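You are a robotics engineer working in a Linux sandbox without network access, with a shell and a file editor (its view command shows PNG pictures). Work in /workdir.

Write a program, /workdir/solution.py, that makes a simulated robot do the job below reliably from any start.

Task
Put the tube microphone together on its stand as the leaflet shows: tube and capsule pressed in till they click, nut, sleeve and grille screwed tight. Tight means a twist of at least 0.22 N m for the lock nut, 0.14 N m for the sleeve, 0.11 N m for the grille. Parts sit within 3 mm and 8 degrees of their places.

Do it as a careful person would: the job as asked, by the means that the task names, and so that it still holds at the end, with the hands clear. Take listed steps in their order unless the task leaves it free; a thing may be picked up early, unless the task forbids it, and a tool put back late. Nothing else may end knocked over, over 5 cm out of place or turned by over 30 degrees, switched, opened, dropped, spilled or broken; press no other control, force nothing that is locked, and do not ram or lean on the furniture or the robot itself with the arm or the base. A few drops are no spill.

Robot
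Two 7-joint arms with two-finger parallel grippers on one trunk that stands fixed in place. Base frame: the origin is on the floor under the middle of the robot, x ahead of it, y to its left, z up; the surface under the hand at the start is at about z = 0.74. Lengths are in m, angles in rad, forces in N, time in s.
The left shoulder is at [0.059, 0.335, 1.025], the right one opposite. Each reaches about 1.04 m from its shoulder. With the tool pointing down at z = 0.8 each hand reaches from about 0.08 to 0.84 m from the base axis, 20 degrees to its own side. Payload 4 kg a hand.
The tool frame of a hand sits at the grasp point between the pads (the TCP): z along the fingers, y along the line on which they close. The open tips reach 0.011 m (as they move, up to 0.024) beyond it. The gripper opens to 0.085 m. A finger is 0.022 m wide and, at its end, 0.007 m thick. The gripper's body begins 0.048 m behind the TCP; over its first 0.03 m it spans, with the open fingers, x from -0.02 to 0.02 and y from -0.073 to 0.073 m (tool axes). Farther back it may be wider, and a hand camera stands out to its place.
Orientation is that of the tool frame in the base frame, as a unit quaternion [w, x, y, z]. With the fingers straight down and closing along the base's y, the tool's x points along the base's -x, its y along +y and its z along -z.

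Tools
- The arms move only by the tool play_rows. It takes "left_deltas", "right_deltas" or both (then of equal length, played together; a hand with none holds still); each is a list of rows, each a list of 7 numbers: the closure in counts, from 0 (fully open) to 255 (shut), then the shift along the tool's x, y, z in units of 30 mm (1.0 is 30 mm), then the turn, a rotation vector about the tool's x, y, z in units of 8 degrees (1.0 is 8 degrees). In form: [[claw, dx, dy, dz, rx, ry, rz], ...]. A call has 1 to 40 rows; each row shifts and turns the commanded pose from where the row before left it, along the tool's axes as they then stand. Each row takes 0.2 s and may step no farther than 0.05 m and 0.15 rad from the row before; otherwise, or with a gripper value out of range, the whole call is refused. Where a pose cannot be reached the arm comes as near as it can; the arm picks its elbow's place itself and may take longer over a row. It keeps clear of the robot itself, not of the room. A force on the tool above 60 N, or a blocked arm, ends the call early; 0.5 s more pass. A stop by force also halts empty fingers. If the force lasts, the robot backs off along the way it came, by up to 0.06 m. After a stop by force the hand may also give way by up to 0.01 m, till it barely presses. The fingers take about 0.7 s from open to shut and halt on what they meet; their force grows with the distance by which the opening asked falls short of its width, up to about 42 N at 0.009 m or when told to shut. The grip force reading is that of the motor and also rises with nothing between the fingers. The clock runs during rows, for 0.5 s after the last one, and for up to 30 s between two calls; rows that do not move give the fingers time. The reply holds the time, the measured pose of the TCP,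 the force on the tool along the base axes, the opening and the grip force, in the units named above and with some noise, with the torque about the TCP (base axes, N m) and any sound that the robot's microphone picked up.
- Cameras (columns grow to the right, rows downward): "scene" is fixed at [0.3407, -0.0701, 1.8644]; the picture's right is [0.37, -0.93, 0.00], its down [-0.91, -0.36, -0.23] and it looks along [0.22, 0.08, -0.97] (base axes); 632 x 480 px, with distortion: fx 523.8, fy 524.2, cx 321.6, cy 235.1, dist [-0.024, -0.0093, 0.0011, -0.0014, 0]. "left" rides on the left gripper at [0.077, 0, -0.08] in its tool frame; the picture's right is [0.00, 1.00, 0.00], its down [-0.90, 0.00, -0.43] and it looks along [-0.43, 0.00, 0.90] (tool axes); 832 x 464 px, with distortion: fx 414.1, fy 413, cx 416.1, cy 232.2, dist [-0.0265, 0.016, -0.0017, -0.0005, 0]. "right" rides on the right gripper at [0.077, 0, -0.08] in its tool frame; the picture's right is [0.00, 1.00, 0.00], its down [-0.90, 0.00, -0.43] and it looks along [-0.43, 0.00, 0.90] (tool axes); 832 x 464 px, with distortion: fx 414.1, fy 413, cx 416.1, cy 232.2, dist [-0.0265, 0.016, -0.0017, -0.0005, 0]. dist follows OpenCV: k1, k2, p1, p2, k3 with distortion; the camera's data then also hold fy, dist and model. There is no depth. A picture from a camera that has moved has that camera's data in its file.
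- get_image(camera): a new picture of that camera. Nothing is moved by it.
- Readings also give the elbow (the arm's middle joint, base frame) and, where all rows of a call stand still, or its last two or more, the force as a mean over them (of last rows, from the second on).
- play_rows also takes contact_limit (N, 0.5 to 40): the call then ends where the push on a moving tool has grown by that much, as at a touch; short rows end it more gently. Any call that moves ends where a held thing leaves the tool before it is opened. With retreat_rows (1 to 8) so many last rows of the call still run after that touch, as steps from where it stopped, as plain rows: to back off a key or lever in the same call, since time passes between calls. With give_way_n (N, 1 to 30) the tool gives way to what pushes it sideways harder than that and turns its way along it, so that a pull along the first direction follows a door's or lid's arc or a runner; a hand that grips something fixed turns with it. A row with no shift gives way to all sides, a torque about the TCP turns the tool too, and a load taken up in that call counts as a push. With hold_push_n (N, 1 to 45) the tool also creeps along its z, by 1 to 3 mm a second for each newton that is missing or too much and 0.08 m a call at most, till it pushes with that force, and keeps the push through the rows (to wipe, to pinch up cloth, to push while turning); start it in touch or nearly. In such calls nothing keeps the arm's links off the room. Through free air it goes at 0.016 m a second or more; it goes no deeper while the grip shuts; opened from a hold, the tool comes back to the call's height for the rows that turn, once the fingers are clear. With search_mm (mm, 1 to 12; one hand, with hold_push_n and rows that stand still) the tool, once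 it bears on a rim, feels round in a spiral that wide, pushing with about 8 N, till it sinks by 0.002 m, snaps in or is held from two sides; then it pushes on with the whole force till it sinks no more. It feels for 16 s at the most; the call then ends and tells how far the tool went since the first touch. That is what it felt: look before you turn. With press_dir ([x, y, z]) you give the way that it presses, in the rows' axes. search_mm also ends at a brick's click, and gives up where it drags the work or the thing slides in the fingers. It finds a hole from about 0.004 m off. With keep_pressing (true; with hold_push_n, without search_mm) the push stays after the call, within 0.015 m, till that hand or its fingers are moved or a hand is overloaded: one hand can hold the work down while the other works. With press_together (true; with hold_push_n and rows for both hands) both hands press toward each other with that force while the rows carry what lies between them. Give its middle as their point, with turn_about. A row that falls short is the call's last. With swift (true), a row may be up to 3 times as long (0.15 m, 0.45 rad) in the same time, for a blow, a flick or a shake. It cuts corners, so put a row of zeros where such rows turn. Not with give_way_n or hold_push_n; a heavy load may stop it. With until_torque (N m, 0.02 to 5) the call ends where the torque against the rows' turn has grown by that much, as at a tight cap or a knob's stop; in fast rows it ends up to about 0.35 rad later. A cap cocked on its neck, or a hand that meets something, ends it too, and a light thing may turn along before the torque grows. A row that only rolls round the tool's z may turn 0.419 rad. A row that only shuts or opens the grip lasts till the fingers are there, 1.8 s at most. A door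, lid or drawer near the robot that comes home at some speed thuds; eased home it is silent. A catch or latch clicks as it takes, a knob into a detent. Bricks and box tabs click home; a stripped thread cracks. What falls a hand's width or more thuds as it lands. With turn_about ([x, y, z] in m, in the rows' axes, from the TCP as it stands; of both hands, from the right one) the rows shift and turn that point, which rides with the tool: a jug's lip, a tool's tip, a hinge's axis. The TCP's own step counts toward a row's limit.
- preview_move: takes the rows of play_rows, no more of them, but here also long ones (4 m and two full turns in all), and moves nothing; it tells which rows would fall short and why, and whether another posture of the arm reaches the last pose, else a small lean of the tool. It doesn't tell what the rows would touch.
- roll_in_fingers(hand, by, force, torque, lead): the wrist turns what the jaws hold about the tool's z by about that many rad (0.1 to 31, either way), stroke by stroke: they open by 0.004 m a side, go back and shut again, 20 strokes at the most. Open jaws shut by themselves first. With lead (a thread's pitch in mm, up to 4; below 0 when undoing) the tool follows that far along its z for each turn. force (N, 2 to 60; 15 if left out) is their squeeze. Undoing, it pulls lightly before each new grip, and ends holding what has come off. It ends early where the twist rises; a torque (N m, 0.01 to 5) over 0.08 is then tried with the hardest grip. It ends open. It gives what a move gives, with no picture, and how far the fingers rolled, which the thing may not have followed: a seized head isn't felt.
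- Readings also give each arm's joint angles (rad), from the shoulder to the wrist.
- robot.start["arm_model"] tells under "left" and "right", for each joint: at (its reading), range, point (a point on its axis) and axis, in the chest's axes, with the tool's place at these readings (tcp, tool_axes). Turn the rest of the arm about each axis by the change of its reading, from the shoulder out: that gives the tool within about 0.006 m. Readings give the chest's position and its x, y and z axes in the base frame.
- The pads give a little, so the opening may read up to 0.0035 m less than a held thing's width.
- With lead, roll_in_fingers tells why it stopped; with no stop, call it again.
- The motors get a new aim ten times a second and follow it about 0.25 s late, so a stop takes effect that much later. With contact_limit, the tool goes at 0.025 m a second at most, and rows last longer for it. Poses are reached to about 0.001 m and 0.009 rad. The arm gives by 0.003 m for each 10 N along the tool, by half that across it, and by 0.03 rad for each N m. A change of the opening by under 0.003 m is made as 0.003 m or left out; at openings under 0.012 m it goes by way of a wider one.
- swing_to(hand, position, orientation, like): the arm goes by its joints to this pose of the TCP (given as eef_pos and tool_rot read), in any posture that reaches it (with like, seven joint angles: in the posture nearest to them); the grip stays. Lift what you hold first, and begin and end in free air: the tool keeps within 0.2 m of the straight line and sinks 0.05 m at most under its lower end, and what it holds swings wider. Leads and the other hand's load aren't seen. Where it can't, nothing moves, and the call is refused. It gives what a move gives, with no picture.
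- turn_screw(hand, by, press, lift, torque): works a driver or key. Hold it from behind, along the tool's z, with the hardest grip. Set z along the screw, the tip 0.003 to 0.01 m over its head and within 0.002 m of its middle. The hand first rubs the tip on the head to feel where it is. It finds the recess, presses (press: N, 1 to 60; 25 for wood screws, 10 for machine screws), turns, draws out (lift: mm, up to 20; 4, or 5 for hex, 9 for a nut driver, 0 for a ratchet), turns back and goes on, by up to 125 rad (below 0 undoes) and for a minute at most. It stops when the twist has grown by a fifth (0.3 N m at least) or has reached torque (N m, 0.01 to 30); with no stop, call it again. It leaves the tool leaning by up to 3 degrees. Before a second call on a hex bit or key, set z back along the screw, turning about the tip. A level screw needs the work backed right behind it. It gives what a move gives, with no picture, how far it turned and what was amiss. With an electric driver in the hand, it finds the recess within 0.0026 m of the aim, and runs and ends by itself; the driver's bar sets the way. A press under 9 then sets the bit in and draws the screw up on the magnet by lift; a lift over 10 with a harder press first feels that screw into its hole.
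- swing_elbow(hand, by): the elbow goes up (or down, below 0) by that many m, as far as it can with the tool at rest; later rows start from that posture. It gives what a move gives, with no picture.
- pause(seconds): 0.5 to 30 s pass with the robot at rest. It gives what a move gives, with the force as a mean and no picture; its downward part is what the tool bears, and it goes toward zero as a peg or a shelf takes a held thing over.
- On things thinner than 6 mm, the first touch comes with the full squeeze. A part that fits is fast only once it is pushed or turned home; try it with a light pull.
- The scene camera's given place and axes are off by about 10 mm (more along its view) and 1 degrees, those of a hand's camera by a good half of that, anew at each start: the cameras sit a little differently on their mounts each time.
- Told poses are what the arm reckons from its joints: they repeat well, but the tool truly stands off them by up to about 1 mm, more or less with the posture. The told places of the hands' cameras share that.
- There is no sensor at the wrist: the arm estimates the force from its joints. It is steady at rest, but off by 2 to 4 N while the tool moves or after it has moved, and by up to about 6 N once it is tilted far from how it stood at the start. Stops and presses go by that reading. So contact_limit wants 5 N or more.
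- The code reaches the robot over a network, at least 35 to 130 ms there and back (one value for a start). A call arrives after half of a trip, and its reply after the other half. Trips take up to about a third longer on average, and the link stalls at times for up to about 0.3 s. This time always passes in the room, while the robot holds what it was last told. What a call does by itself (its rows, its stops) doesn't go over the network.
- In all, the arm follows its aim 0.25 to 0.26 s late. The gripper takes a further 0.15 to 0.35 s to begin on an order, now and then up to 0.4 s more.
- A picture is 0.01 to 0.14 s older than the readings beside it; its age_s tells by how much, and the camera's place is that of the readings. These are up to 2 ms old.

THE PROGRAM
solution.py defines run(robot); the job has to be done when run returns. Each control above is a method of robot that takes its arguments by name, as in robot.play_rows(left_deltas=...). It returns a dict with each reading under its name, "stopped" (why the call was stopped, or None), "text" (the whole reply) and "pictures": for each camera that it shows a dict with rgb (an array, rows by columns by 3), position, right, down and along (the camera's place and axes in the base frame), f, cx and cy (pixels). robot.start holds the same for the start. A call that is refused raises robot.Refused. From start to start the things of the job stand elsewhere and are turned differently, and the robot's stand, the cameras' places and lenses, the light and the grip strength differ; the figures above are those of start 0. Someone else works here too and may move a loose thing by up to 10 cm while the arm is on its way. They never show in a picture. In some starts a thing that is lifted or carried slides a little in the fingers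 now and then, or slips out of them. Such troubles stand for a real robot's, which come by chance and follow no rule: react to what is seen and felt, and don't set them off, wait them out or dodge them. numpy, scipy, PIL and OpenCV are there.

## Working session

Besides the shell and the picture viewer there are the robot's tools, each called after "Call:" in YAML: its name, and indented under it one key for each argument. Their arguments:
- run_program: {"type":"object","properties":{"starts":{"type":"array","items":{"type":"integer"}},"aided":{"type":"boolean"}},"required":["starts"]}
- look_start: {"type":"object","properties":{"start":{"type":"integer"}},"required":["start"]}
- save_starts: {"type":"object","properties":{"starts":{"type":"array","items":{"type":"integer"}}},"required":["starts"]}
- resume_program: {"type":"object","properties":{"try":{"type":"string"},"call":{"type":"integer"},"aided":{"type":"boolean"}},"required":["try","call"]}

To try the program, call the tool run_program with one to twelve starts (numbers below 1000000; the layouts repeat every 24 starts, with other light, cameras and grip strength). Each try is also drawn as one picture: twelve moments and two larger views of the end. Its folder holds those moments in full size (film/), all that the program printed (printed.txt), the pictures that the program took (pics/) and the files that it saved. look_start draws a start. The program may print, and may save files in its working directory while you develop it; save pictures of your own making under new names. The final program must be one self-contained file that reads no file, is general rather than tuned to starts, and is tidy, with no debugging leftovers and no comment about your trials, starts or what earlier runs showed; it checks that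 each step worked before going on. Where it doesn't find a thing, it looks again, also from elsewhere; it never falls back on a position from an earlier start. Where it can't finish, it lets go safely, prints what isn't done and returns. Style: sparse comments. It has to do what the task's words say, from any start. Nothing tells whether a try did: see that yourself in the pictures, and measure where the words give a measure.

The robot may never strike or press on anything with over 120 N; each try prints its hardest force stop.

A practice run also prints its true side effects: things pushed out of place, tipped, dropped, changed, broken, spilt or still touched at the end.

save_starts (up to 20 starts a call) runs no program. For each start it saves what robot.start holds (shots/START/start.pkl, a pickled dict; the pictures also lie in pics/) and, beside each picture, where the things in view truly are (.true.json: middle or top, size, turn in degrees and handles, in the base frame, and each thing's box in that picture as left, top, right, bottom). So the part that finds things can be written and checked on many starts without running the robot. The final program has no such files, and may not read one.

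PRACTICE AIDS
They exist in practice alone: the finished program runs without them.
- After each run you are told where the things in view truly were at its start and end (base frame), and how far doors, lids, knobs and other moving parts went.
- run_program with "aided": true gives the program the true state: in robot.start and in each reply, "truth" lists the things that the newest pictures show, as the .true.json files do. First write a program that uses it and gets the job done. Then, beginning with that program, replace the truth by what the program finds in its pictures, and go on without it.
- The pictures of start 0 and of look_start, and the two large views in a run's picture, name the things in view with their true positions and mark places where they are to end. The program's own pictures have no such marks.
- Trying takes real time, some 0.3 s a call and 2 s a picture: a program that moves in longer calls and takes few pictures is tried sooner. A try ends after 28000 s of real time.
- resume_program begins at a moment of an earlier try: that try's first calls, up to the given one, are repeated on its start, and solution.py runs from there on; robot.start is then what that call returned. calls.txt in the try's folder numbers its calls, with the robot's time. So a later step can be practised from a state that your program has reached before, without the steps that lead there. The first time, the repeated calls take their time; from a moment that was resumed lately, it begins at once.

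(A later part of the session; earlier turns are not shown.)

```bash
cd /workdir; cat src/40_arm.py
```

```text
# ---------------------------------------------------------------- arms

OPEN = 0.085
CAMERA = frame((0.077, 0, -0.08), turn(Y * -25.5 * DEG) @ turn(Z * 90 * DEG))
DOWN = turn(Y * np.pi)
ROOM = (Solids.one(frame((0, 0, 0.6)), (0.14, 0.38, 0.34))            # the trunk
        + Solids.one(frame((1.4, 0, 1)), (0.32, 2, 1))                 # the wall
        + Solids.one(frame((0.7, -1.1, 0.45)), (0.6, 0.5, 0.5)))       # the shelf beside the table


def rotations(axis, angle):
    k = np.cross(np.eye(3), axis)
    angle = np.asarray(angle)[..., None, None]
    return np.eye(3) + np.sin(angle) * k + (1 - np.cos(angle)) * (k @ k)


def times(matrix, vector):
    return (matrix @ np.asarray(vector)[..., None])[..., 0]


def dot(a, b):
    return (a * b).sum(-1)


def wrapped(angle):
    return (angle + np.pi) % (2 * np.pi) - np.pi


def angle_about(axis, a, b):
    return np.arctan2(dot(np.cross(a, b), axis), dot(a, b) - dot(a, axis) * dot(b, axis))


def angle_giving(m, axis, u, value, sign):
    """The turn of u about the axis after which its dot product with m has the value."""
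    fixed = dot(m, axis) * dot(u, axis)
    a, b = dot(m, u) - fixed, dot(m, np.cross(axis, u))
    ratio = (value - fixed) / np.hypot(a, b)
    return wrapped(np.arctan2(b, a) + sign * np.arccos(np.where(np.abs(ratio) <= 1, ratio, np.nan)))


class Chain:
    """Kinematics of one arm."""
    SWIVELS = np.repeat(np.linspace(-2.1, 2.1, 15), 2)
    FLIPS = np.tile([1, -1], 15)

    def __init__(self, start, side):
        model = start["arm_model"][side]
        moved = frame(start["chest position"], turn(turn_of(np.array(start["chest axes"]).T)))
        self.points, self.axes, self.limits = np.zeros((7, 3)), np.zeros((7, 3)), np.array(model["range"])
        for j, (point, axis, angle) in enumerate(zip(model["point"], unit(model["axis"]), model["at"])):
            self.points[j], self.axes[j] = apply(moved, point), moved[:3, :3] @ axis
            moved = moved @ frame(point) @ spin(axis, -angle) @ frame(-np.array(point))
        self.tool = moved @ frame(model["tcp"], turn(turn_of(np.array(model["tool_axes"]).T)))
        self.shoulder = self.points[0] + self.axes[0] * dot(self.points[1] - self.points[0], self.axes[0])
        self.wrist = apply(inv(self.tool), self.points[5])

    def forward(self, q):
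        """Tool poses and joint places for postures."""
        axes, shift, joints = np.eye(3), np.zeros(q.shape[:-1] + (3,)), []
        for j in range(7):
            joints.append(times(axes, self.points[j]) + shift)
            axes = axes @ rotations(self.axes[j], q[..., j])
            shift = joints[-1] - times(axes, self.points[j])
        tool = np.zeros(q.shape[:-1] + (4, 4))
        tool[..., :3, :3], tool[..., :3, 3] = axes @ self.tool[:3, :3], times(axes, self.tool[:3, 3]) + shift
        tool[..., 3, 3] = 1
        return tool, np.stack(joints, -2)

    def inverse(self, tools):
        """For each tool pose one posture for each elbow swivel and wrist flip; nan where there is none."""
        p, a = self.points, self.axes
        aim = (times(tools[..., :3, :3], self.wrist) + tools[..., :3, 3] - self.shoulder)[..., None, :]
        swivel = rotations(a[2], self.SWIVELS)
        fore, upper = p[5] - p[3], p[3] - p[2] - times(swivel.swapaxes(1, 2), self.shoulder - p[2])
        q4 = angle_giving(upper, a[3], fore, (dot(aim, aim) - dot(fore, fore) - dot(upper, upper)) / 2, 1)
        elbow = swivel @ rotations(a[3], q4)
        reach = times(elbow, fore) + times(swivel, upper)
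        q2 = angle_giving(Z, a[1], reach, aim[..., 2], np.sign(a[1, 1]))
        q1 = angle_about(a[0], times(rotations(a[1], q2), reach), aim)
        arm = rotations(a[0], q1) @ rotations(a[1], q2) @ elbow
        rest = arm.swapaxes(-1, -2) @ (tools[..., None, :3, :3] @ self.tool[:3, :3].T)
        last = times(rest, a[6])
        q6 = angle_giving(a[4], a[5], a[6], dot(last, a[4]), self.FLIPS)
        q5 = angle_about(a[4], times(rotations(a[5], q6), a[6]), last)
        roll = (rotations(a[4], q5) @ rotations(a[5], q6)).swapaxes(-1, -2) @ rest
        q7 = angle_about(a[6], a[5], times(roll, a[5]))
        return np.stack(np.broadcast_arrays(q1, q2, self.SWIVELS, q4, q5, q6, q7), -1)

    def bent(self, q, places):
        """Postures near the given ones that bring the TCP to the places."""
        for _ in range(6):
            tools = self.forward(q[:, None] + np.vstack([np.zeros(7), 1e-4 * np.eye(7)]))[0][..., :3, 3]
            slope = (tools[:, 1:] - tools[:, :1]) / 1e-4
            pull = np.linalg.solve(slope.swapaxes(1, 2) @ slope + 1e-3 * np.eye(3), (places - tools[:, 0])[..., None])
            q = np.clip(q + np.clip((slope @ pull)[..., 0], -0.4, 0.4), *(self.limits + [0.15, -0.15]).T)
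        return q

    def strain(self, q):
        """How awkward postures are: near a limit, stretched out or with the wrist in line."""
        room = np.minimum(q - self.limits[:, 0], self.limits[:, 1] - q)
        cost = (np.maximum(0.5 - room, 0) ** 2).sum(-1) * 8 + 0.15 * q[..., 2] ** 2
        cost += 3 * np.maximum(0.8 - q[..., 3], 0) + 2 * np.maximum(0.3 - np.abs(q[..., 5]), 0)
        return np.where(room.min(-1) > 0.13, cost, np.inf)


def gripper_balls(width):
    """Balls (x, y, z, radius) that cover the gripper with its camera; the first 24 are the pads."""
    half, tip = width / MM / 2, fingertip(width) / MM
    balls = [(x, side * (half + 3.5), tip - z, 3.5) for side in (1, -1) for x in (-7.5, 0, 7.5) for z in (3.5, 11, 20, 32)]
    for side in (1, -1):
        balls += [(0, side * (half + 8), tip - z, 8.5) for z in (22, 32)]
        balls += [(x, side * (half + 13), tip - 47, 12) for x in (-5, 5)]
        balls += [(0, side * (half + 22), tip - 58, 16), (0, side * (half / 2 + 32), -68, 22), (0, side * 26, -68, 23)]
        balls += [(62, side * 22, -160, 40)]
    balls += [(0, 0, -70, 24), (0, 0, -104, 44), (0, 0, -135, 46), (85, 0, -92, 32), (70, 0, -125, 32)]
    balls += [(0, 0, z, 54) for z in (-175, -220, -265, -310)]
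    return np.array(balls) * MM


def spread_over(tools, balls):
    return np.einsum("...ij,nj->...ni", tools[..., :3, :3], balls[:, :3]) + tools[..., None, :3, 3]


def link(a, b, radius):
    along = unit(b - a)
    across = unit(np.cross(along, np.eye(3)[np.abs(along).argmin()]))
    pose = frame((a + b) / 2, np.array([across, np.cross(along, across), along]).T)
    return Solids.one(pose, (radius, radius, norm(b - a) / 2 + radius * 0.8), True)


def between(a, b, step):
    return np.linspace(a, b, int(np.abs(b - a).max() / step) + 2)


class Hand:
    """One arm with its gripper and camera. Poses are in the frame in which its pictures are told."""

    def __init__(self, robot, side):
        self.robot, self.side, self.reading = robot, side, robot.start
        self.chain = Chain(robot.start, side)
        self.mount, self.table, self.offsets = np.eye(4), None, []
        self.asked, self.sounds = OPEN, ""
        self.cargo, self.grasp, self.load = None, None, np.zeros((0, 4))
        self.held, self.gripped, self.down = None, None, None
        self.note_offset(robot.start["pictures"][side])
        self.other, self.aim, self.doubt = None, self.told(), 1

    def note_offset(self, picture):
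        self.offsets.append(picture["position"] - apply(self.told(), CAMERA[:3, 3]))

    def read(self, name):
        return np.array(self.reading[f"{self.side}_{name}"])

    def told(self):
        return frame(self.read("eef_pos"), Rotation.from_quat(np.roll(self.read("tool_rot"), -1)).as_matrix())

    @property
    def pose(self):
        return shifted(self.told(), np.mean(self.offsets, 0))

    @property
    def posture(self):
        return self.read("joint angles")

    @property
    def width(self):
        return float(np.clip(self.read("gripper_width"), 0, OPEN))

    def call(self, control, **arguments):
        try:
            self.reading = self.other.reading = getattr(self.robot, control)(**arguments)
        except self.robot.Refused as refusal:
            raise Trouble(f"{control} was refused: {refusal}") from None
        self.sounds = self.other.sounds = f"{self.sounds}{self.reading.get('heard') or ''}"
        return self.reading

    def take(self, name, grasp, pose):
        """Notes that the fingers have shut on a part with this pose; they bring it to their middle."""
        self.cargo, self.grasp, self.held = name, grasp, inv(self.pose) @ pose
        self.held[1, 3] -= apply(self.held, PARTS[name].middle)[1]
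        self.gripped, self.down = self.held, -self.pose[2, :3]
        points = np.vstack([SHAPES[name].edges, SHAPES[name].skin])[:, :3]
        points = points[np.unique(np.round(points / 0.02), axis=0, return_index=True)[1]]
        self.load = np.c_[apply(self.held, points), np.full(len(points), 4 * MM)]

    def holds(self, width):
        return self.read("gripper_force") > 1.2 and abs(self.width + MM - width) < 4.5 * MM

    def let_go(self, opening):
        self.cargo, self.load = None, np.zeros((0, 4))
        self.grip(opening)

    def solids(self):
        joints, pose, half = self.chain.forward(self.posture)[1], self.pose, self.width / 2
        tip = fingertip(self.width)
        hand = Solids.one(frame((0, 0, -0.063)), (0.02, half / 2 + 0.052, 0.015))
        hand += Solids.one(frame((0.065, 0, -0.15)), (0.04, 0.05, 0.045))
        for side in (1, -1):
            hand += Solids.one(frame((0, side * (half + 0.0035), tip - 0.0188)), (0.011, 0.0035, 0.0188))
            hand += Solids.one(frame((0, side * (half + 0.008), tip - 0.027)), (0.008, 0.007, 0.014))
            hand += Solids.one(frame((0, side * (half + 0.018), tip - 0.052)), (0.016, 0.019, 0.014))
        arm = link(joints[1], joints[3], 0.06) + link(joints[3], joints[5], 0.05)
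        return hand.at(pose) + arm + link(joints[5], apply(pose, (0, 0, -0.115)), 0.046)

    def camera_solid(self):
        return Solids.one(self.pose @ frame((0.085, 0, -0.092)), (0.025, 0.025, 0.025))

    # ------------------------------------------------------------ planning

    def arm_gap(self, joints, solids):
        """Least distance of upper arm and forearm from the solids and the table."""
        shares = np.linspace(0, 1, 6)[:, None]
        elbow = joints[..., None, 3, :]
        points = np.concatenate([elbow + (joints[..., None, 1, :] - elbow) * shares[:4],
                                 elbow + (joints[..., None, 5, :] - elbow) * shares], -2)
        return np.minimum(solids.distance(points), points[..., 2] - TABLE - 0.01).min(-1) - 0.06

    def gap(self, q, solids):
        """Least distance of arm, gripper and load from the solids and from what may lie on the table."""
        tools, joints = self.chain.forward(q)
        balls = np.vstack([gripper_balls(self.width)[::-1][:30], gripper_balls(self.width)[:24:4], self.load])
        points = spread_over(tools, balls)
        hand = np.minimum(solids.distance(points), points[..., 2] - TABLE - 0.005) - balls[:, 3]
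        return np.minimum(hand.min(-1), self.arm_gap(joints, solids))

    def rate(self, paths, solids):
        """Cost of each straight path of tool poses, and the best posture in which to start it."""
        q = self.chain.inverse(paths)
        cost = self.chain.strain(q).max(1)
        jump = np.nan_to_num(np.abs(np.diff(q, axis=1)).max((1, 3), initial=0), nan=9)
        cost += np.where(jump < 1.0, jump, np.inf) + 0.06 * np.nan_to_num(np.abs(q[:, 0] - self.posture)).sum(-1)
        order = np.argsort(cost, axis=1)[:, :5]
        cost = np.take_along_axis(cost, order, 1)
        q = np.take_along_axis(q, order[:, None, :, None], 2).swapaxes(1, 2)
        live = np.isfinite(cost)
        gap = self.arm_gap(self.chain.forward(q[live][:, [0, -1]])[1], solids).min(1)
        cost[live] += np.where(gap > 0.015, 25 * np.maximum(0.06 - gap, 0), np.inf)
        best = cost.argmin(1)
        return cost[np.arange(len(cost)), best], q[np.arange(len(cost)), best, 0]

    def route(self, goal, solids):
        """Postures from here to the goal between which the joints can go straight."""
        ends = np.array([self.posture, goal])
        near_ends = self.gap(ends, solids) - 0.003

        def free(a, b):
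            q = between(a, b, 0.04)
            away = np.abs(q[:, None] - ends).max(2)
            return (self.gap(q, solids) > np.minimum((near_ends + 0.04 * away).min(1), 0.025)).all()

        def shortened(path):
            short, at = [], 0
            while at < len(path) - 1:
                at = next(j for j in range(len(path) - 1, at, -1) if j == at + 1 or free(path[at], path[j]))
                short.append(path[at])
            return short

        if free(*ends):
            return [goal]
        shares = np.array([0.06, 0.28, 0.5, 0.72, 0.94])[:, None]
        a, b = self.chain.forward(ends)[0][:, :3, 3]
        for lift, back in sorted(itertools.product((0, 0.025, 0.05, 0.08, 0.12, 0.18), (0, 0.06, 0.12)), key=sum):
            places = a + (b - a) * shares + Z * lift - X * back * np.sin(np.pi * shares)
            path = [ends[0], *self.chain.bent(ends[0] + (ends[1] - ends[0]) * shares, places), goal]
            if all(map(free, path, path[1:])):
                return shortened(path)
        chance = np.random.default_rng(0)
        trees = [[[ends[0]]], [[ends[1]]]]
        for k in range(1500):
            own, far = trees[k % 2], trees[1 - k % 2]
            wish = ends[0] + (ends[1] - ends[0]) * chance.uniform(-0.1, 1.1, 7) + chance.normal(0, 0.3 + k / 1500, 7)
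            wish = np.clip(wish - np.eye(7)[1] * chance.uniform(0, 0.4), *(self.chain.limits + [0.2, -0.2]).T)
            branch = min(own, key=lambda path: norm(path[-1] - wish))
            wish = branch[-1] + (wish - branch[-1]) * min(1, chance.uniform(0.3, 2) / norm(wish - branch[-1]))
            if not free(branch[-1], wish):
                continue
            own.append(branch + [wish])
            meeting = min(far, key=lambda path: norm(path[-1] - wish))
            if free(wish, meeting[-1]):
                return shortened((own[-1] + meeting[::-1])[::-1 if k % 2 else 1])
        raise Trouble(f"no free way for the {self.side} arm")

    # ------------------------------------------------------------ moving

    def swing(self, tools, postures):
        """To the last of the poses by the joints; where that is refused, halfway and on, or through all of them."""
        pose, half = tools[-1], len(tools) // 2
        place = pose[:3, 3] - np.mean(self.offsets, 0)
        try:
            reply = self.call("swing_to", hand=self.side, position=place.tolist(), like=postures[-1].tolist(),
                              orientation=np.roll(Rotation.from_matrix(pose[:3, :3]).as_quat(), 1).tolist())
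        except Trouble:
            if half < 4:
                return self.move(pose)
            self.swing(tools[:half + 1], postures[:half + 1])
            return self.swing(tools[half:], postures[half:])
        self.aim, self.doubt = frame(place, pose[:3, :3]), 0
        if reply["stopped"]:
            self.lose_aim()
            raise Trouble(f"the {self.side} arm was stopped: {reply['stopped']}")

    def travel(self, pose, posture, solids):
        """Goes by the joints, in legs that each keep the tool near a straight line."""
        corners = [self.posture] + self.route(posture, solids)
        for a, b in zip(corners, corners[1:]):
            q = between(a, b, 0.05)
            tools = self.chain.forward(q)[0]
            if b is corners[-1]:
                tools[-1] = pose
            at = 0
            while at < len(q) - 1:
                to = next(j for j in range(len(q) - 1, at, -1) if self.near_line(tools[at:j + 1, :3, 3]))
                self.swing(tools[at:to + 1], q[at:to + 1])
                at = to

    @staticmethod
    def near_line(points):
        stray = norm(points - np.linspace(points[0], points[-1], len(points))).max()
        return stray < 0.15 and points[:, 2].min() > points[[0, -1], 2].min() - 0.03

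    def lose_aim(self):
        self.aim, self.doubt = self.told(), 0.5

    def play(self, steps, widths=None, **options):
        """Plays steps (shift and turn, in the tool's axes) and keeps track of the pose that is commanded."""
        widths = np.clip(widths or [self.asked] * len(steps), 0, OPEN)
        rows = np.c_[np.round(255 * (1 - widths / OPEN)), np.array(steps) / np.repeat([0.03, 8 * DEG], 3)]
        reply = self.call("play_rows", **{f"{self.side}_deltas": (rows.round(6) + 0).tolist()}, **options)
        self.asked = widths[-1]
        for step in steps:
            self.aim = self.aim @ nudge(step)
        astray = apart(self.aim, self.told())[0] > 3 * MM
        if reply["stopped"] or "hold_push_n" in options or astray and self.doubt > 0.4:
            self.lose_aim()
        elif np.any(steps) and not astray:
            self.aim = part_way(self.aim, self.told(), self.doubt)
            self.doubt /= 1 + self.doubt
        return reply

    def steps_to(self, goal, step):
        here = shifted(self.aim, np.mean(self.offsets, 0))
        way, twist = goal[:3, 3] - here[:3, 3], turn_of(here[:3, :3].T @ goal[:3, :3])
        count = int(np.clip(np.ceil(max(norm(way) / step, norm(twist) / 0.1)), 1, 38))
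        return [np.r_[way @ here[:3, :3] @ turn(twist * k / count), twist] / count for k in range(count)]

    def slide(self, goal, step=0.02, **options):
        """Straight to a pose; tells why it was stopped, if it was."""
        return self.play(self.steps_to(goal, step), **options)["stopped"]

    def sink(self, depth, limit):
        """Lowers the commanded pose, and keeps track of it even if the tool cannot follow."""
        self.doubt = 0
        self.slide(shifted(self.aim, np.mean(self.offsets, 0) - Z * depth), step=0.001, contact_limit=limit)

    def move(self, goal, step=0.02, within=3 * MM):
        """Straight to a pose through free air."""
        off, askew = apart(self.pose, goal)
        if off < min(within, MM) and askew < 0.015:
            return
        stopped, aim = self.slide(goal, step, contact_limit=10), goal
        for _ in range(4):
            if stopped or apart(self.pose, goal)[0] < within:
                break
            aim = shifted(aim, 0.4 * np.clip(goal[:3, 3] - self.pose[:3, 3], -2 * MM, 2 * MM))
            stopped = self.slide(aim, contact_limit=10)
        off, askew = apart(self.pose, goal)
        if stopped or off > max(within, 3 * MM) or askew > 0.05:
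            raise Trouble(f"the {self.side} hand did not get to its place: {stopped or 'out of reach'}")

    def grip(self, width):
        if abs(np.clip(width, 0, OPEN) - self.asked) > 0.3 * MM or width > self.width + 3 * MM:
            for _ in range(2):  # a bounce on the pads or a late start ends the call early
                stopped = self.play([np.zeros(6)], [width])["stopped"]
                if not stopped and (abs(self.width - self.asked) < 2 * MM or self.read("gripper_force") > 1.2):
                    break

    def picture(self):
        picture = self.robot.get_image(camera=self.side)["pictures"][self.side]
        self.note_offset(picture)
        return View(picture, self.mount, self.solids() + self.other.solids() + self.other.camera_solid(), self.table)
```

```bash
cd /workdir; cat src/50_plan.py
```

```text
# ---------------------------------------------------------------- the bench and what the hands can do on it

class Part:
    """How a part is gripped and where it belongs on the base (mm).

    lows: how high over its foot the pads may begin; bite: how far the tips pass its axis;
    sinks: how far it goes into or over the part below; proud: how high it may still stand once it is in.
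    """

    def __init__(self, radius, length, lows, bite, x, seat, sinks, proud):
        self.radius, self.length, self.lows, self.bite = radius * MM, length * MM, np.array(lows) * MM, bite * MM
        self.seat, self.sinks, self.proud = frame((x * MM, 0, seat * MM)), sinks * MM, proud * MM
        self.middle, self.squat = Z * self.length / 2, length <= 2 * radius
        self.lying = frame(Z * self.radius) @ spin(Y, -90 * DEG) @ frame(-self.middle)
        self.flipped = frame(Z * self.length) @ spin(X, np.pi)

    def tool(self, lean, low, bite):
        """The tool's pose in the part's frame; at no lean it points down the part's axis."""
        height = low + bite * abs(np.cos(lean)) + 11 * MM * abs(np.sin(lean))
        return frame(Z * height) @ spin(Y, lean) @ frame(axes=DOWN) @ frame(Z * (bite - fingertip(2 * self.radius)))


PARTS = {
    "ring": Part(14, 10, [2.6], 8, 0, 26, 8, 4),
    "mount": Part(26.5, 25, [12.5], 8, 0, 36, 20, 3.5),
    "nut": Part(14, 18, [3], 9, POST, 48, 8, 10),
    "body": Part(23, 46, [24], 10, 0, 40, 21, 4),
    "tube": Part(10.5, 57, [22, 14, 28], 9, 0, 79.5, 7, 4),
    "sleeve": Part(23, 86, [38, 50, 22], 16, 0, 78, 57, 5.8),
    "capsule": Part(12, 29, [9.5], 9, 0, 158, 6, 3.7),
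    "grille": Part(23, 58, [8, 17], 16, 0, 156, 31, 5.8),
    "filter": Part(6, 212, [80, 66], 12, SOCKET, 17, 22, 19),
}
KEYED = {"mount": (0,), "filter": (0, np.pi)}
BEARERS = {"body": "mount", "tube": "body", "sleeve": "body", "capsule": "sleeve", "grille": "sleeve"}
STAND_OFF, RISE, FILTER_FOOT = 0.08, 0.04, 4 * MM


class Bench:
    """Where the things are: loose ones in the room's frame, fitted ones on the base."""

    def __init__(self):
        self.poses, self.fitted, self.missing = {}, {}, set(SHAPES)

    def note(self, name, pose):
        self.poses[name] = pose
        self.missing.discard(name)

    def shape(self, name):
        if name != "base":
            return SHAPES[name]
        rig = Shape().join(SHAPES["base"], np.eye(4))
        for part, seat in self.fitted.items():
            rig.join(SHAPES[part], seat)
        return rig

    def pose(self, name):
        return self.poses["base"] @ self.fitted[name] if name in self.fitted else self.poses[name]

    def seat(self, name):
        aside = self.fitted[BEARERS[name]][:3, 3] * (1, 1, 0) if BEARERS.get(name) in self.fitted else 0
        return self.poses["base"] @ shifted(PARTS[name].seat, aside)

    def disc(self):
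        """The top of the base's disc: its middle and its radius."""
        return apply(self.poses["base"], (DISC * MM, 0, 14 * MM)), 0.1

    def on_base(self, name):
        middle, reach = self.disc()
        return norm((apply(self.poses[name], PARTS[name].middle) - middle)[:2]) < reach

    def names(self, without):
        return [name for name in [*self.poses, *self.fitted] if name not in without]

    def hulls(self, *without):
        return sum((SHAPES[name].hull.at(self.pose(name)) for name in self.names(without)), Solids())

    def screens(self, *without):
        without = {*without, *self.missing}
        without |= set(self.fitted) if "base" in without else set()
        return sum((SHAPES[name].solids.at(self.pose(name)) for name in self.names(without)), Solids())

    def free_spots(self, name, near):
        """A few roomy places on the table within easy reach."""
        points = table_points(0.03, TABLE)
        points = points[(np.abs(points[:, :2] - (0.5, 0.07)) < (0.15, 0.4)).all(1)]
        room = self.hulls(name).distance(points + 0.02 * Z) - PARTS[name].length / 2
        worth, spots = np.minimum(room, 0.08) - 0.06 * norm(points - near), []
        for _ in range(3):
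            spots.append(points[worth.argmax()])
            worth[norm(points - spots[-1]) < 0.1] = -1
        return spots


def stands(pose):
    return abs(pose[2, 2]) > 0.95


def level(pose):
    """The same pose turned about its axis so that, if it lies, its x axis points up."""
    if stands(pose):
        return pose
    side = unit(np.cross(pose[:3, 2], Z))
    return frame(pose[:3, 3], np.array([np.cross(side, pose[:3, 2]), side, pose[:3, 2]]).T)


def backed(tools, by):
    return tools @ frame(-Z * by)


def raised(tools, by):
    return frame(Z * by) @ tools


def spins(angles):
    return np.array([spin(Z, angle) for angle in angles])


def clearance(paths, width, solids, floor=TABLE):
    """For each path of tool poses, the least gap of the gripper to the solids; negative if it meets the floor."""
    balls = gripper_balls(width)
    points = spread_over(paths, balls)
    gap, live = np.full(len(paths), -1.0), (points[..., 2] - balls[:, 3]).min((1, 2)) > floor
    if live.any():
        margins = np.where(np.arange(len(balls)) < 24, 0, 2 * MM)
        gap[live] = (solids.distance(points[live]) - balls[:, 3] - margins).min((1, 2))
    return gap


def crowding(gap):
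    return np.where(gap > 0.5 * MM, 3 * np.maximum(1 - gap / (10 * MM), 0) ** 2, np.inf)


class Grasp:
    """A way to hold a part: the tool's pose in its frame, the width between the pads and how it is liked."""

    def __init__(self, tool, width, cost, key):
        self.tool, self.width, self.cost, self.key = tool, width, cost, key


class Move:
    """A tool pose with the opening and the posture in which to go for it."""

    def __init__(self, cost, tool, opening, posture):
        self.cost, self.tool, self.opening, self.posture = cost, tool, opening, posture


class Plan:
    def __init__(self, cost=np.inf, hand=None, grasp=None, pick=None, place=None):
        self.cost, self.hand, self.grasp, self.pick, self.place = cost, hand, grasp, pick, place


def cheapest(options):
    return min(options, key=lambda option: option.cost, default=Plan())


def side_grasps(name, pose):
    """Grasps on the round wall of a part as it rests."""
    part, grasps = PARTS[name], []
    flipped = stands(pose) and pose[2, 2] < 0
    if flipped:
        leans = (45, 60)
    elif stands(pose):
        leans = (75, 85, 60) if name == "filter" else (0, 10, 20, 35, 50, 70)
    else:
        leans = (45, 60, 30, 90, 120, 135) if name in ("ring", "nut", "body") else (75, 90, 60, 45, 105, 120, 135)
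    for lean, k, shallow in itertools.product({*leans, *(-a for a in leans)}, range(len(part.lows)), (0, 1)):
        sin, cos = abs(np.sin(lean * DEG)), abs(np.cos(lean * DEG))
        bite = 5.5 * MM if shallow else part.bite
        if (flipped or not stands(pose)) and not (name == "filter" and shallow):
            bite = min(bite, (part.radius - 2 * MM - 11 * MM * cos) / sin)
        if bite > 3 * MM and not (shallow and bite < 5 * MM):
            tool = part.tool(lean * DEG, part.lows[k], bite)
            cost = 0.8 * abs(abs(lean) - leans[0]) * DEG + 0.4 * k + 0.8 * shallow
            if lean < -40:  # the camera would hang below the hand, and see little of the seat
                cost += 2 if name == "filter" else 0.7
            grasps.append(Grasp(part.flipped @ tool if flipped else tool, 2 * part.radius, cost, (lean, k)))
    return sorted(grasps, key=lambda grasp: grasp.cost)


def end_grasps(name, pose):
    """Grasps on both ends of a lying part, for one that lies too close beside something."""
    part = PARTS[name]
    if stands(pose) or part.length > OPEN - 0.015:
        return []
    across = frame(part.middle) @ spin(Y, 90 * DEG)
    return [Grasp(across @ frame((0, aside * MM, 0), DOWN) @ spin(Z, side * 90 * DEG) @ frame(Z * (bite - fingertip(part.length))),
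                  part.length, 1.5 + abs(aside) / 8 + k, ("ends", side))
            for k, bite in enumerate((min(part.radius - 3 * MM, 9 * MM), 4 * MM))
            for aside, side in itertools.product((0, 3.5, -3.5, 7, -7), (1, -1))]


def rated(hand, paths, cost, solids):
    """Adds the arm's cost to that of the paths; also gives the postures to start them in."""
    postures, live = np.zeros((len(paths), 7)), np.isfinite(cost)
    cost = cost.copy()
    if live.any():
        arm, postures[live] = hand.rate(paths[live], solids)
        cost[live] += arm
    return cost, postures


def rate_reaches(tools, local, name, width, others, gaps):
    """Rates tool poses as places to shut or open the fingers on a part, coming or going along the tool's z."""
    sweeps, own = (np.stack([backed(poses, by) for by in (0, 0.012, 0.03, 0.055, STAND_OFF)], 1) for poses in (tools, local))
    shut = crowding(clearance(np.stack([raised(tools, by) for by in (0, 0.025, 0.05)], 1), width, others) + 2 * MM)
    live = np.isfinite(shut)
    openings = np.minimum(width + np.array(gaps) * MM, OPEN)
    costs = np.full((len(gaps), len(tools)), np.inf)
    for k, opening in enumerate(openings if live.any() else ()):
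        gap = np.minimum(clearance(sweeps[live], opening, others),
                         clearance(own[live], opening, SHAPES[name].hull, -np.inf) + 3 * MM)
        costs[k, live] = crowding(gap) + 0.5 * (1 - gaps[k] / max(gaps)) ** 2
    return np.maximum(costs.min(0), shut), openings[costs.argmin(0)]


def rate_picks(hand, bench, name, grasp, turns):
    """A Move for each turn about the part's axis from which it may be picked up."""
    pose, others = level(bench.poses[name]), bench.hulls(name) + ROOM
    local = spins(turns) @ grasp.tool
    tools = pose @ local
    cost, openings = rate_reaches(tools, local, name, grasp.width, others, (24, 14, 8))
    cost += 0 if stands(pose) else 2.5 * np.abs(dot(tools[:, :3, 2], pose[:3, 1]))
    paths = np.stack([backed(tools, STAND_OFF), backed(tools, STAND_OFF / 2), tools, raised(tools, 0.05)], 1)
    cost, postures = rated(hand, paths, cost, others)
    return [Move(*row) for row in zip(cost, tools, openings, postures)]


def rate_places(hand, bench, name, grasp, targets, turns, rise):
    """A Move for each target and each turn about the part's axis with which it may be lowered there."""
    others = bench.hulls(name) + ROOM
    local = np.tile(spins(turns) @ grasp.tool, (len(targets), 1, 1))
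    tools = np.repeat(targets, len(turns), 0) @ local
    cost, openings = rate_reaches(tools, local, name, grasp.width, others, (14, 8))
    paths = np.stack([raised(tools, rise), raised(tools, rise / 2), tools, backed(tools, 0.05)], 1)
    live = np.isfinite(cost)
    cost[live] += crowding(clearance(paths[live, :2], grasp.width, others) + 4 * MM)
    cost, postures = rated(hand, paths, cost, others)
    return [Move(*row) for row in zip(cost, tools, openings, postures)]


ROUND = np.arange(24) * 15 * DEG


def plan_transfer(hands, bench, name, dislike):
    """The best way to bring a part from where it rests to its seat."""
    best, turns = Plan(), np.arange(144) * 2.5 * DEG if name == "filter" else ROUND
    for grasp, hand in itertools.product(side_grasps(name, bench.poses[name]), hands):
        cost = grasp.cost + dislike[hand.side, grasp.key]
        if cost + 0.7 > best.cost:
            continue
        picks = rate_picks(hand, bench, name, grasp, turns)
        if cost + cheapest(picks).cost >= best.cost:
            continue
        places = rate_places(hand, bench, name, grasp, [bench.seat(name)], turns, PARTS[name].sinks + RISE)
        if name in KEYED:
            pairs = [(pick, places[(k + round(angle / turns[1])) % len(turns)])
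                     for k, pick in enumerate(picks) for angle in KEYED[name]]
        else:
            pairs = [(cheapest(picks), cheapest(places))]
        best = cheapest([best] + [Plan(cost + a.cost + b.cost, hand, grasp, a, b) for a, b in pairs])
    return best


def rate_lays(hand, bench, name, grasp, near):
    """The best Move that stands or lays a held part on a free spot of the table, or the filter in its holder."""
    part, moves = PARTS[name], []
    if name == "filter" and "holder" in bench.poses:
        moves += rate_places(hand, bench, name, grasp, [raised(bench.poses["holder"], FILTER_FOOT)], KEYED[name], 0.05)
    for rest, usual, possible in ((np.eye(4), part.squat, part.radius > 0.013), (part.lying, not part.squat, name != "mount")):
        targets = [frame(spot) @ turned @ rest for spot in bench.free_spots(name, near) for turned in spins(ROUND[::3])]
        for move in rate_places(hand, bench, name, grasp, np.array(targets), (0, np.pi), 0.05) if possible else ():
            move.cost += not usual
            moves.append(move)
    return cheapest(moves)


def plan_shift(hands, bench, name, dislike):
    """The best way to take a part out of an awkward place and put it down where it is easy to grip."""
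    pose, best = bench.poses[name], Plan()
    turns = ROUND if stands(pose) else np.r_[-6:7, 18:31] * 7.5 * DEG
    grasps = [] if stands(pose) and name == "filter" else side_grasps(name, pose) + end_grasps(name, pose)
    plans = [Plan(0.3 * grasp.cost + dislike[hand.side, grasp.key], hand, grasp,
                  cheapest(rate_picks(hand, bench, name, grasp, turns))) for grasp in grasps for hand in hands]
    for plan in sorted(plans, key=lambda plan: plan.cost + plan.pick.cost):
        if plan.cost + plan.pick.cost + 0.5 >= best.cost:
            break
        plan.cost += plan.pick.cost + rate_lays(plan.hand, bench, name, plan.grasp, pose[:3, 3]).cost
        best = cheapest([best, plan])
    return best


def plan_push(hands, bench, name):
    """How to push on the top of a seated part with the shut fingers."""
    top, others, plans = raised(bench.seat(name), PARTS[name].length), bench.hulls(name) + ROOM, []
    for lean, hand in itertools.product((0, 12, -12, 25, -25), hands):
        local = spins(ROUND) @ spin(Y, lean * DEG) @ backed(frame(axes=DOWN), fingertip(0))
        paths = np.stack([raised(top @ local, by) for by in (0.05, 0.025, 0)], 1)
        cost, postures = rated(hand, paths, crowding(clearance(paths, 0, others)), others)
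        k = cost.argmin()
        plans.append(Plan(cost[k] + 0.04 * abs(lean), hand, None, Move(cost[k], paths[k, -1], 0, postures[k])))
    return cheapest(plans)


def plan_strokes(hands, bench, name, low, bite):
    """How to turn a part on its seat clockwise: the plan's pick is where a stroke begins, its place how far it goes."""
    part, others, step = PARTS[name], bench.hulls(name) + ROOM, 10 * DEG
    best = Plan()
    for lean, hand in itertools.product((0, 8, -8, 16, -16, 25, -25, 35, -35, 50, -50), hands):
        if 0.8 + 0.03 * abs(lean) > best.cost:
            break
        local = spins(-np.arange(36) * step) @ part.tool(lean * DEG, low, bite)
        tools = bench.seat(name) @ local
        crowd, _ = rate_reaches(tools, local, name, 2 * part.radius, others, (12,))
        q = hand.chain.inverse(np.stack([tools, raised(tools, 0.01), backed(tools, 0.05)], 1))
        cost = hand.chain.strain(q).max(1) + crowd[:, None]
        q, backed_off, live = q[:, 0], q[:, 2], np.isfinite(cost)
        cost[live] += np.where(hand.arm_gap(hand.chain.forward(q[live])[1], others) > 0.03, 0, np.inf)
        smooth = np.nan_to_num(np.abs(np.roll(q, -1, 0) - q), nan=9).max(2) < 0.45
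        worst = cost
        for count in range(1, 29 if lean == 0 else 15):
            worst = np.maximum(np.where(np.roll(smooth, 1 - count, 0), worst, np.inf), np.roll(cost, -count, 0))
            k, branch = np.unravel_index(worst.argmin(), worst.shape)
            total = worst[k, branch] + 3 / (count * step) + 0.03 * abs(lean)
            if total < best.cost:
                start = Move(total, tools[k], 2 * part.radius + 0.012, backed_off[k, branch])
                best = Plan(total, hand, Grasp(local[k], 2 * part.radius, 0, lean), start, count * step)
    return best


def rate_looks(hand, bench, point, distance, tilts, without):
    """Moves that point the hand's camera at a point."""
    tools = []
    for tilt, way in [(t * DEG, w) for t in tilts for w in (ROUND[::2] if t else [0])]:
        tipped = turn(np.array([np.cos(way), np.sin(way), 0]) * tilt)
        tools += [frame(point, tipped @ turn(Z * roll) @ DOWN) @ frame(-Z * distance) @ inv(CAMERA) for roll in ROUND[::2]]
    tools, solids = np.array(tools), bench.hulls() + ROOM
    cost = crowding(clearance(tools[:, None], OPEN, solids, TABLE + 0.055) / 3 - 5 * MM)
    screens = bench.screens(*without)
    around = point + 0.015 * np.array([X, Y, -X, -Y, Z])
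    cost += [2 * screens.hide(around, (tool @ CAMERA)[:3, 3]).mean() if np.isfinite(c) else 0 for tool, c in zip(tools, cost)]
    cost, postures = rated(hand, tools[:, None], cost, solids)
    return [Move(c, tool, OPEN, q) for c, tool, q in zip(cost, tools, postures) if np.isfinite(c)]
```

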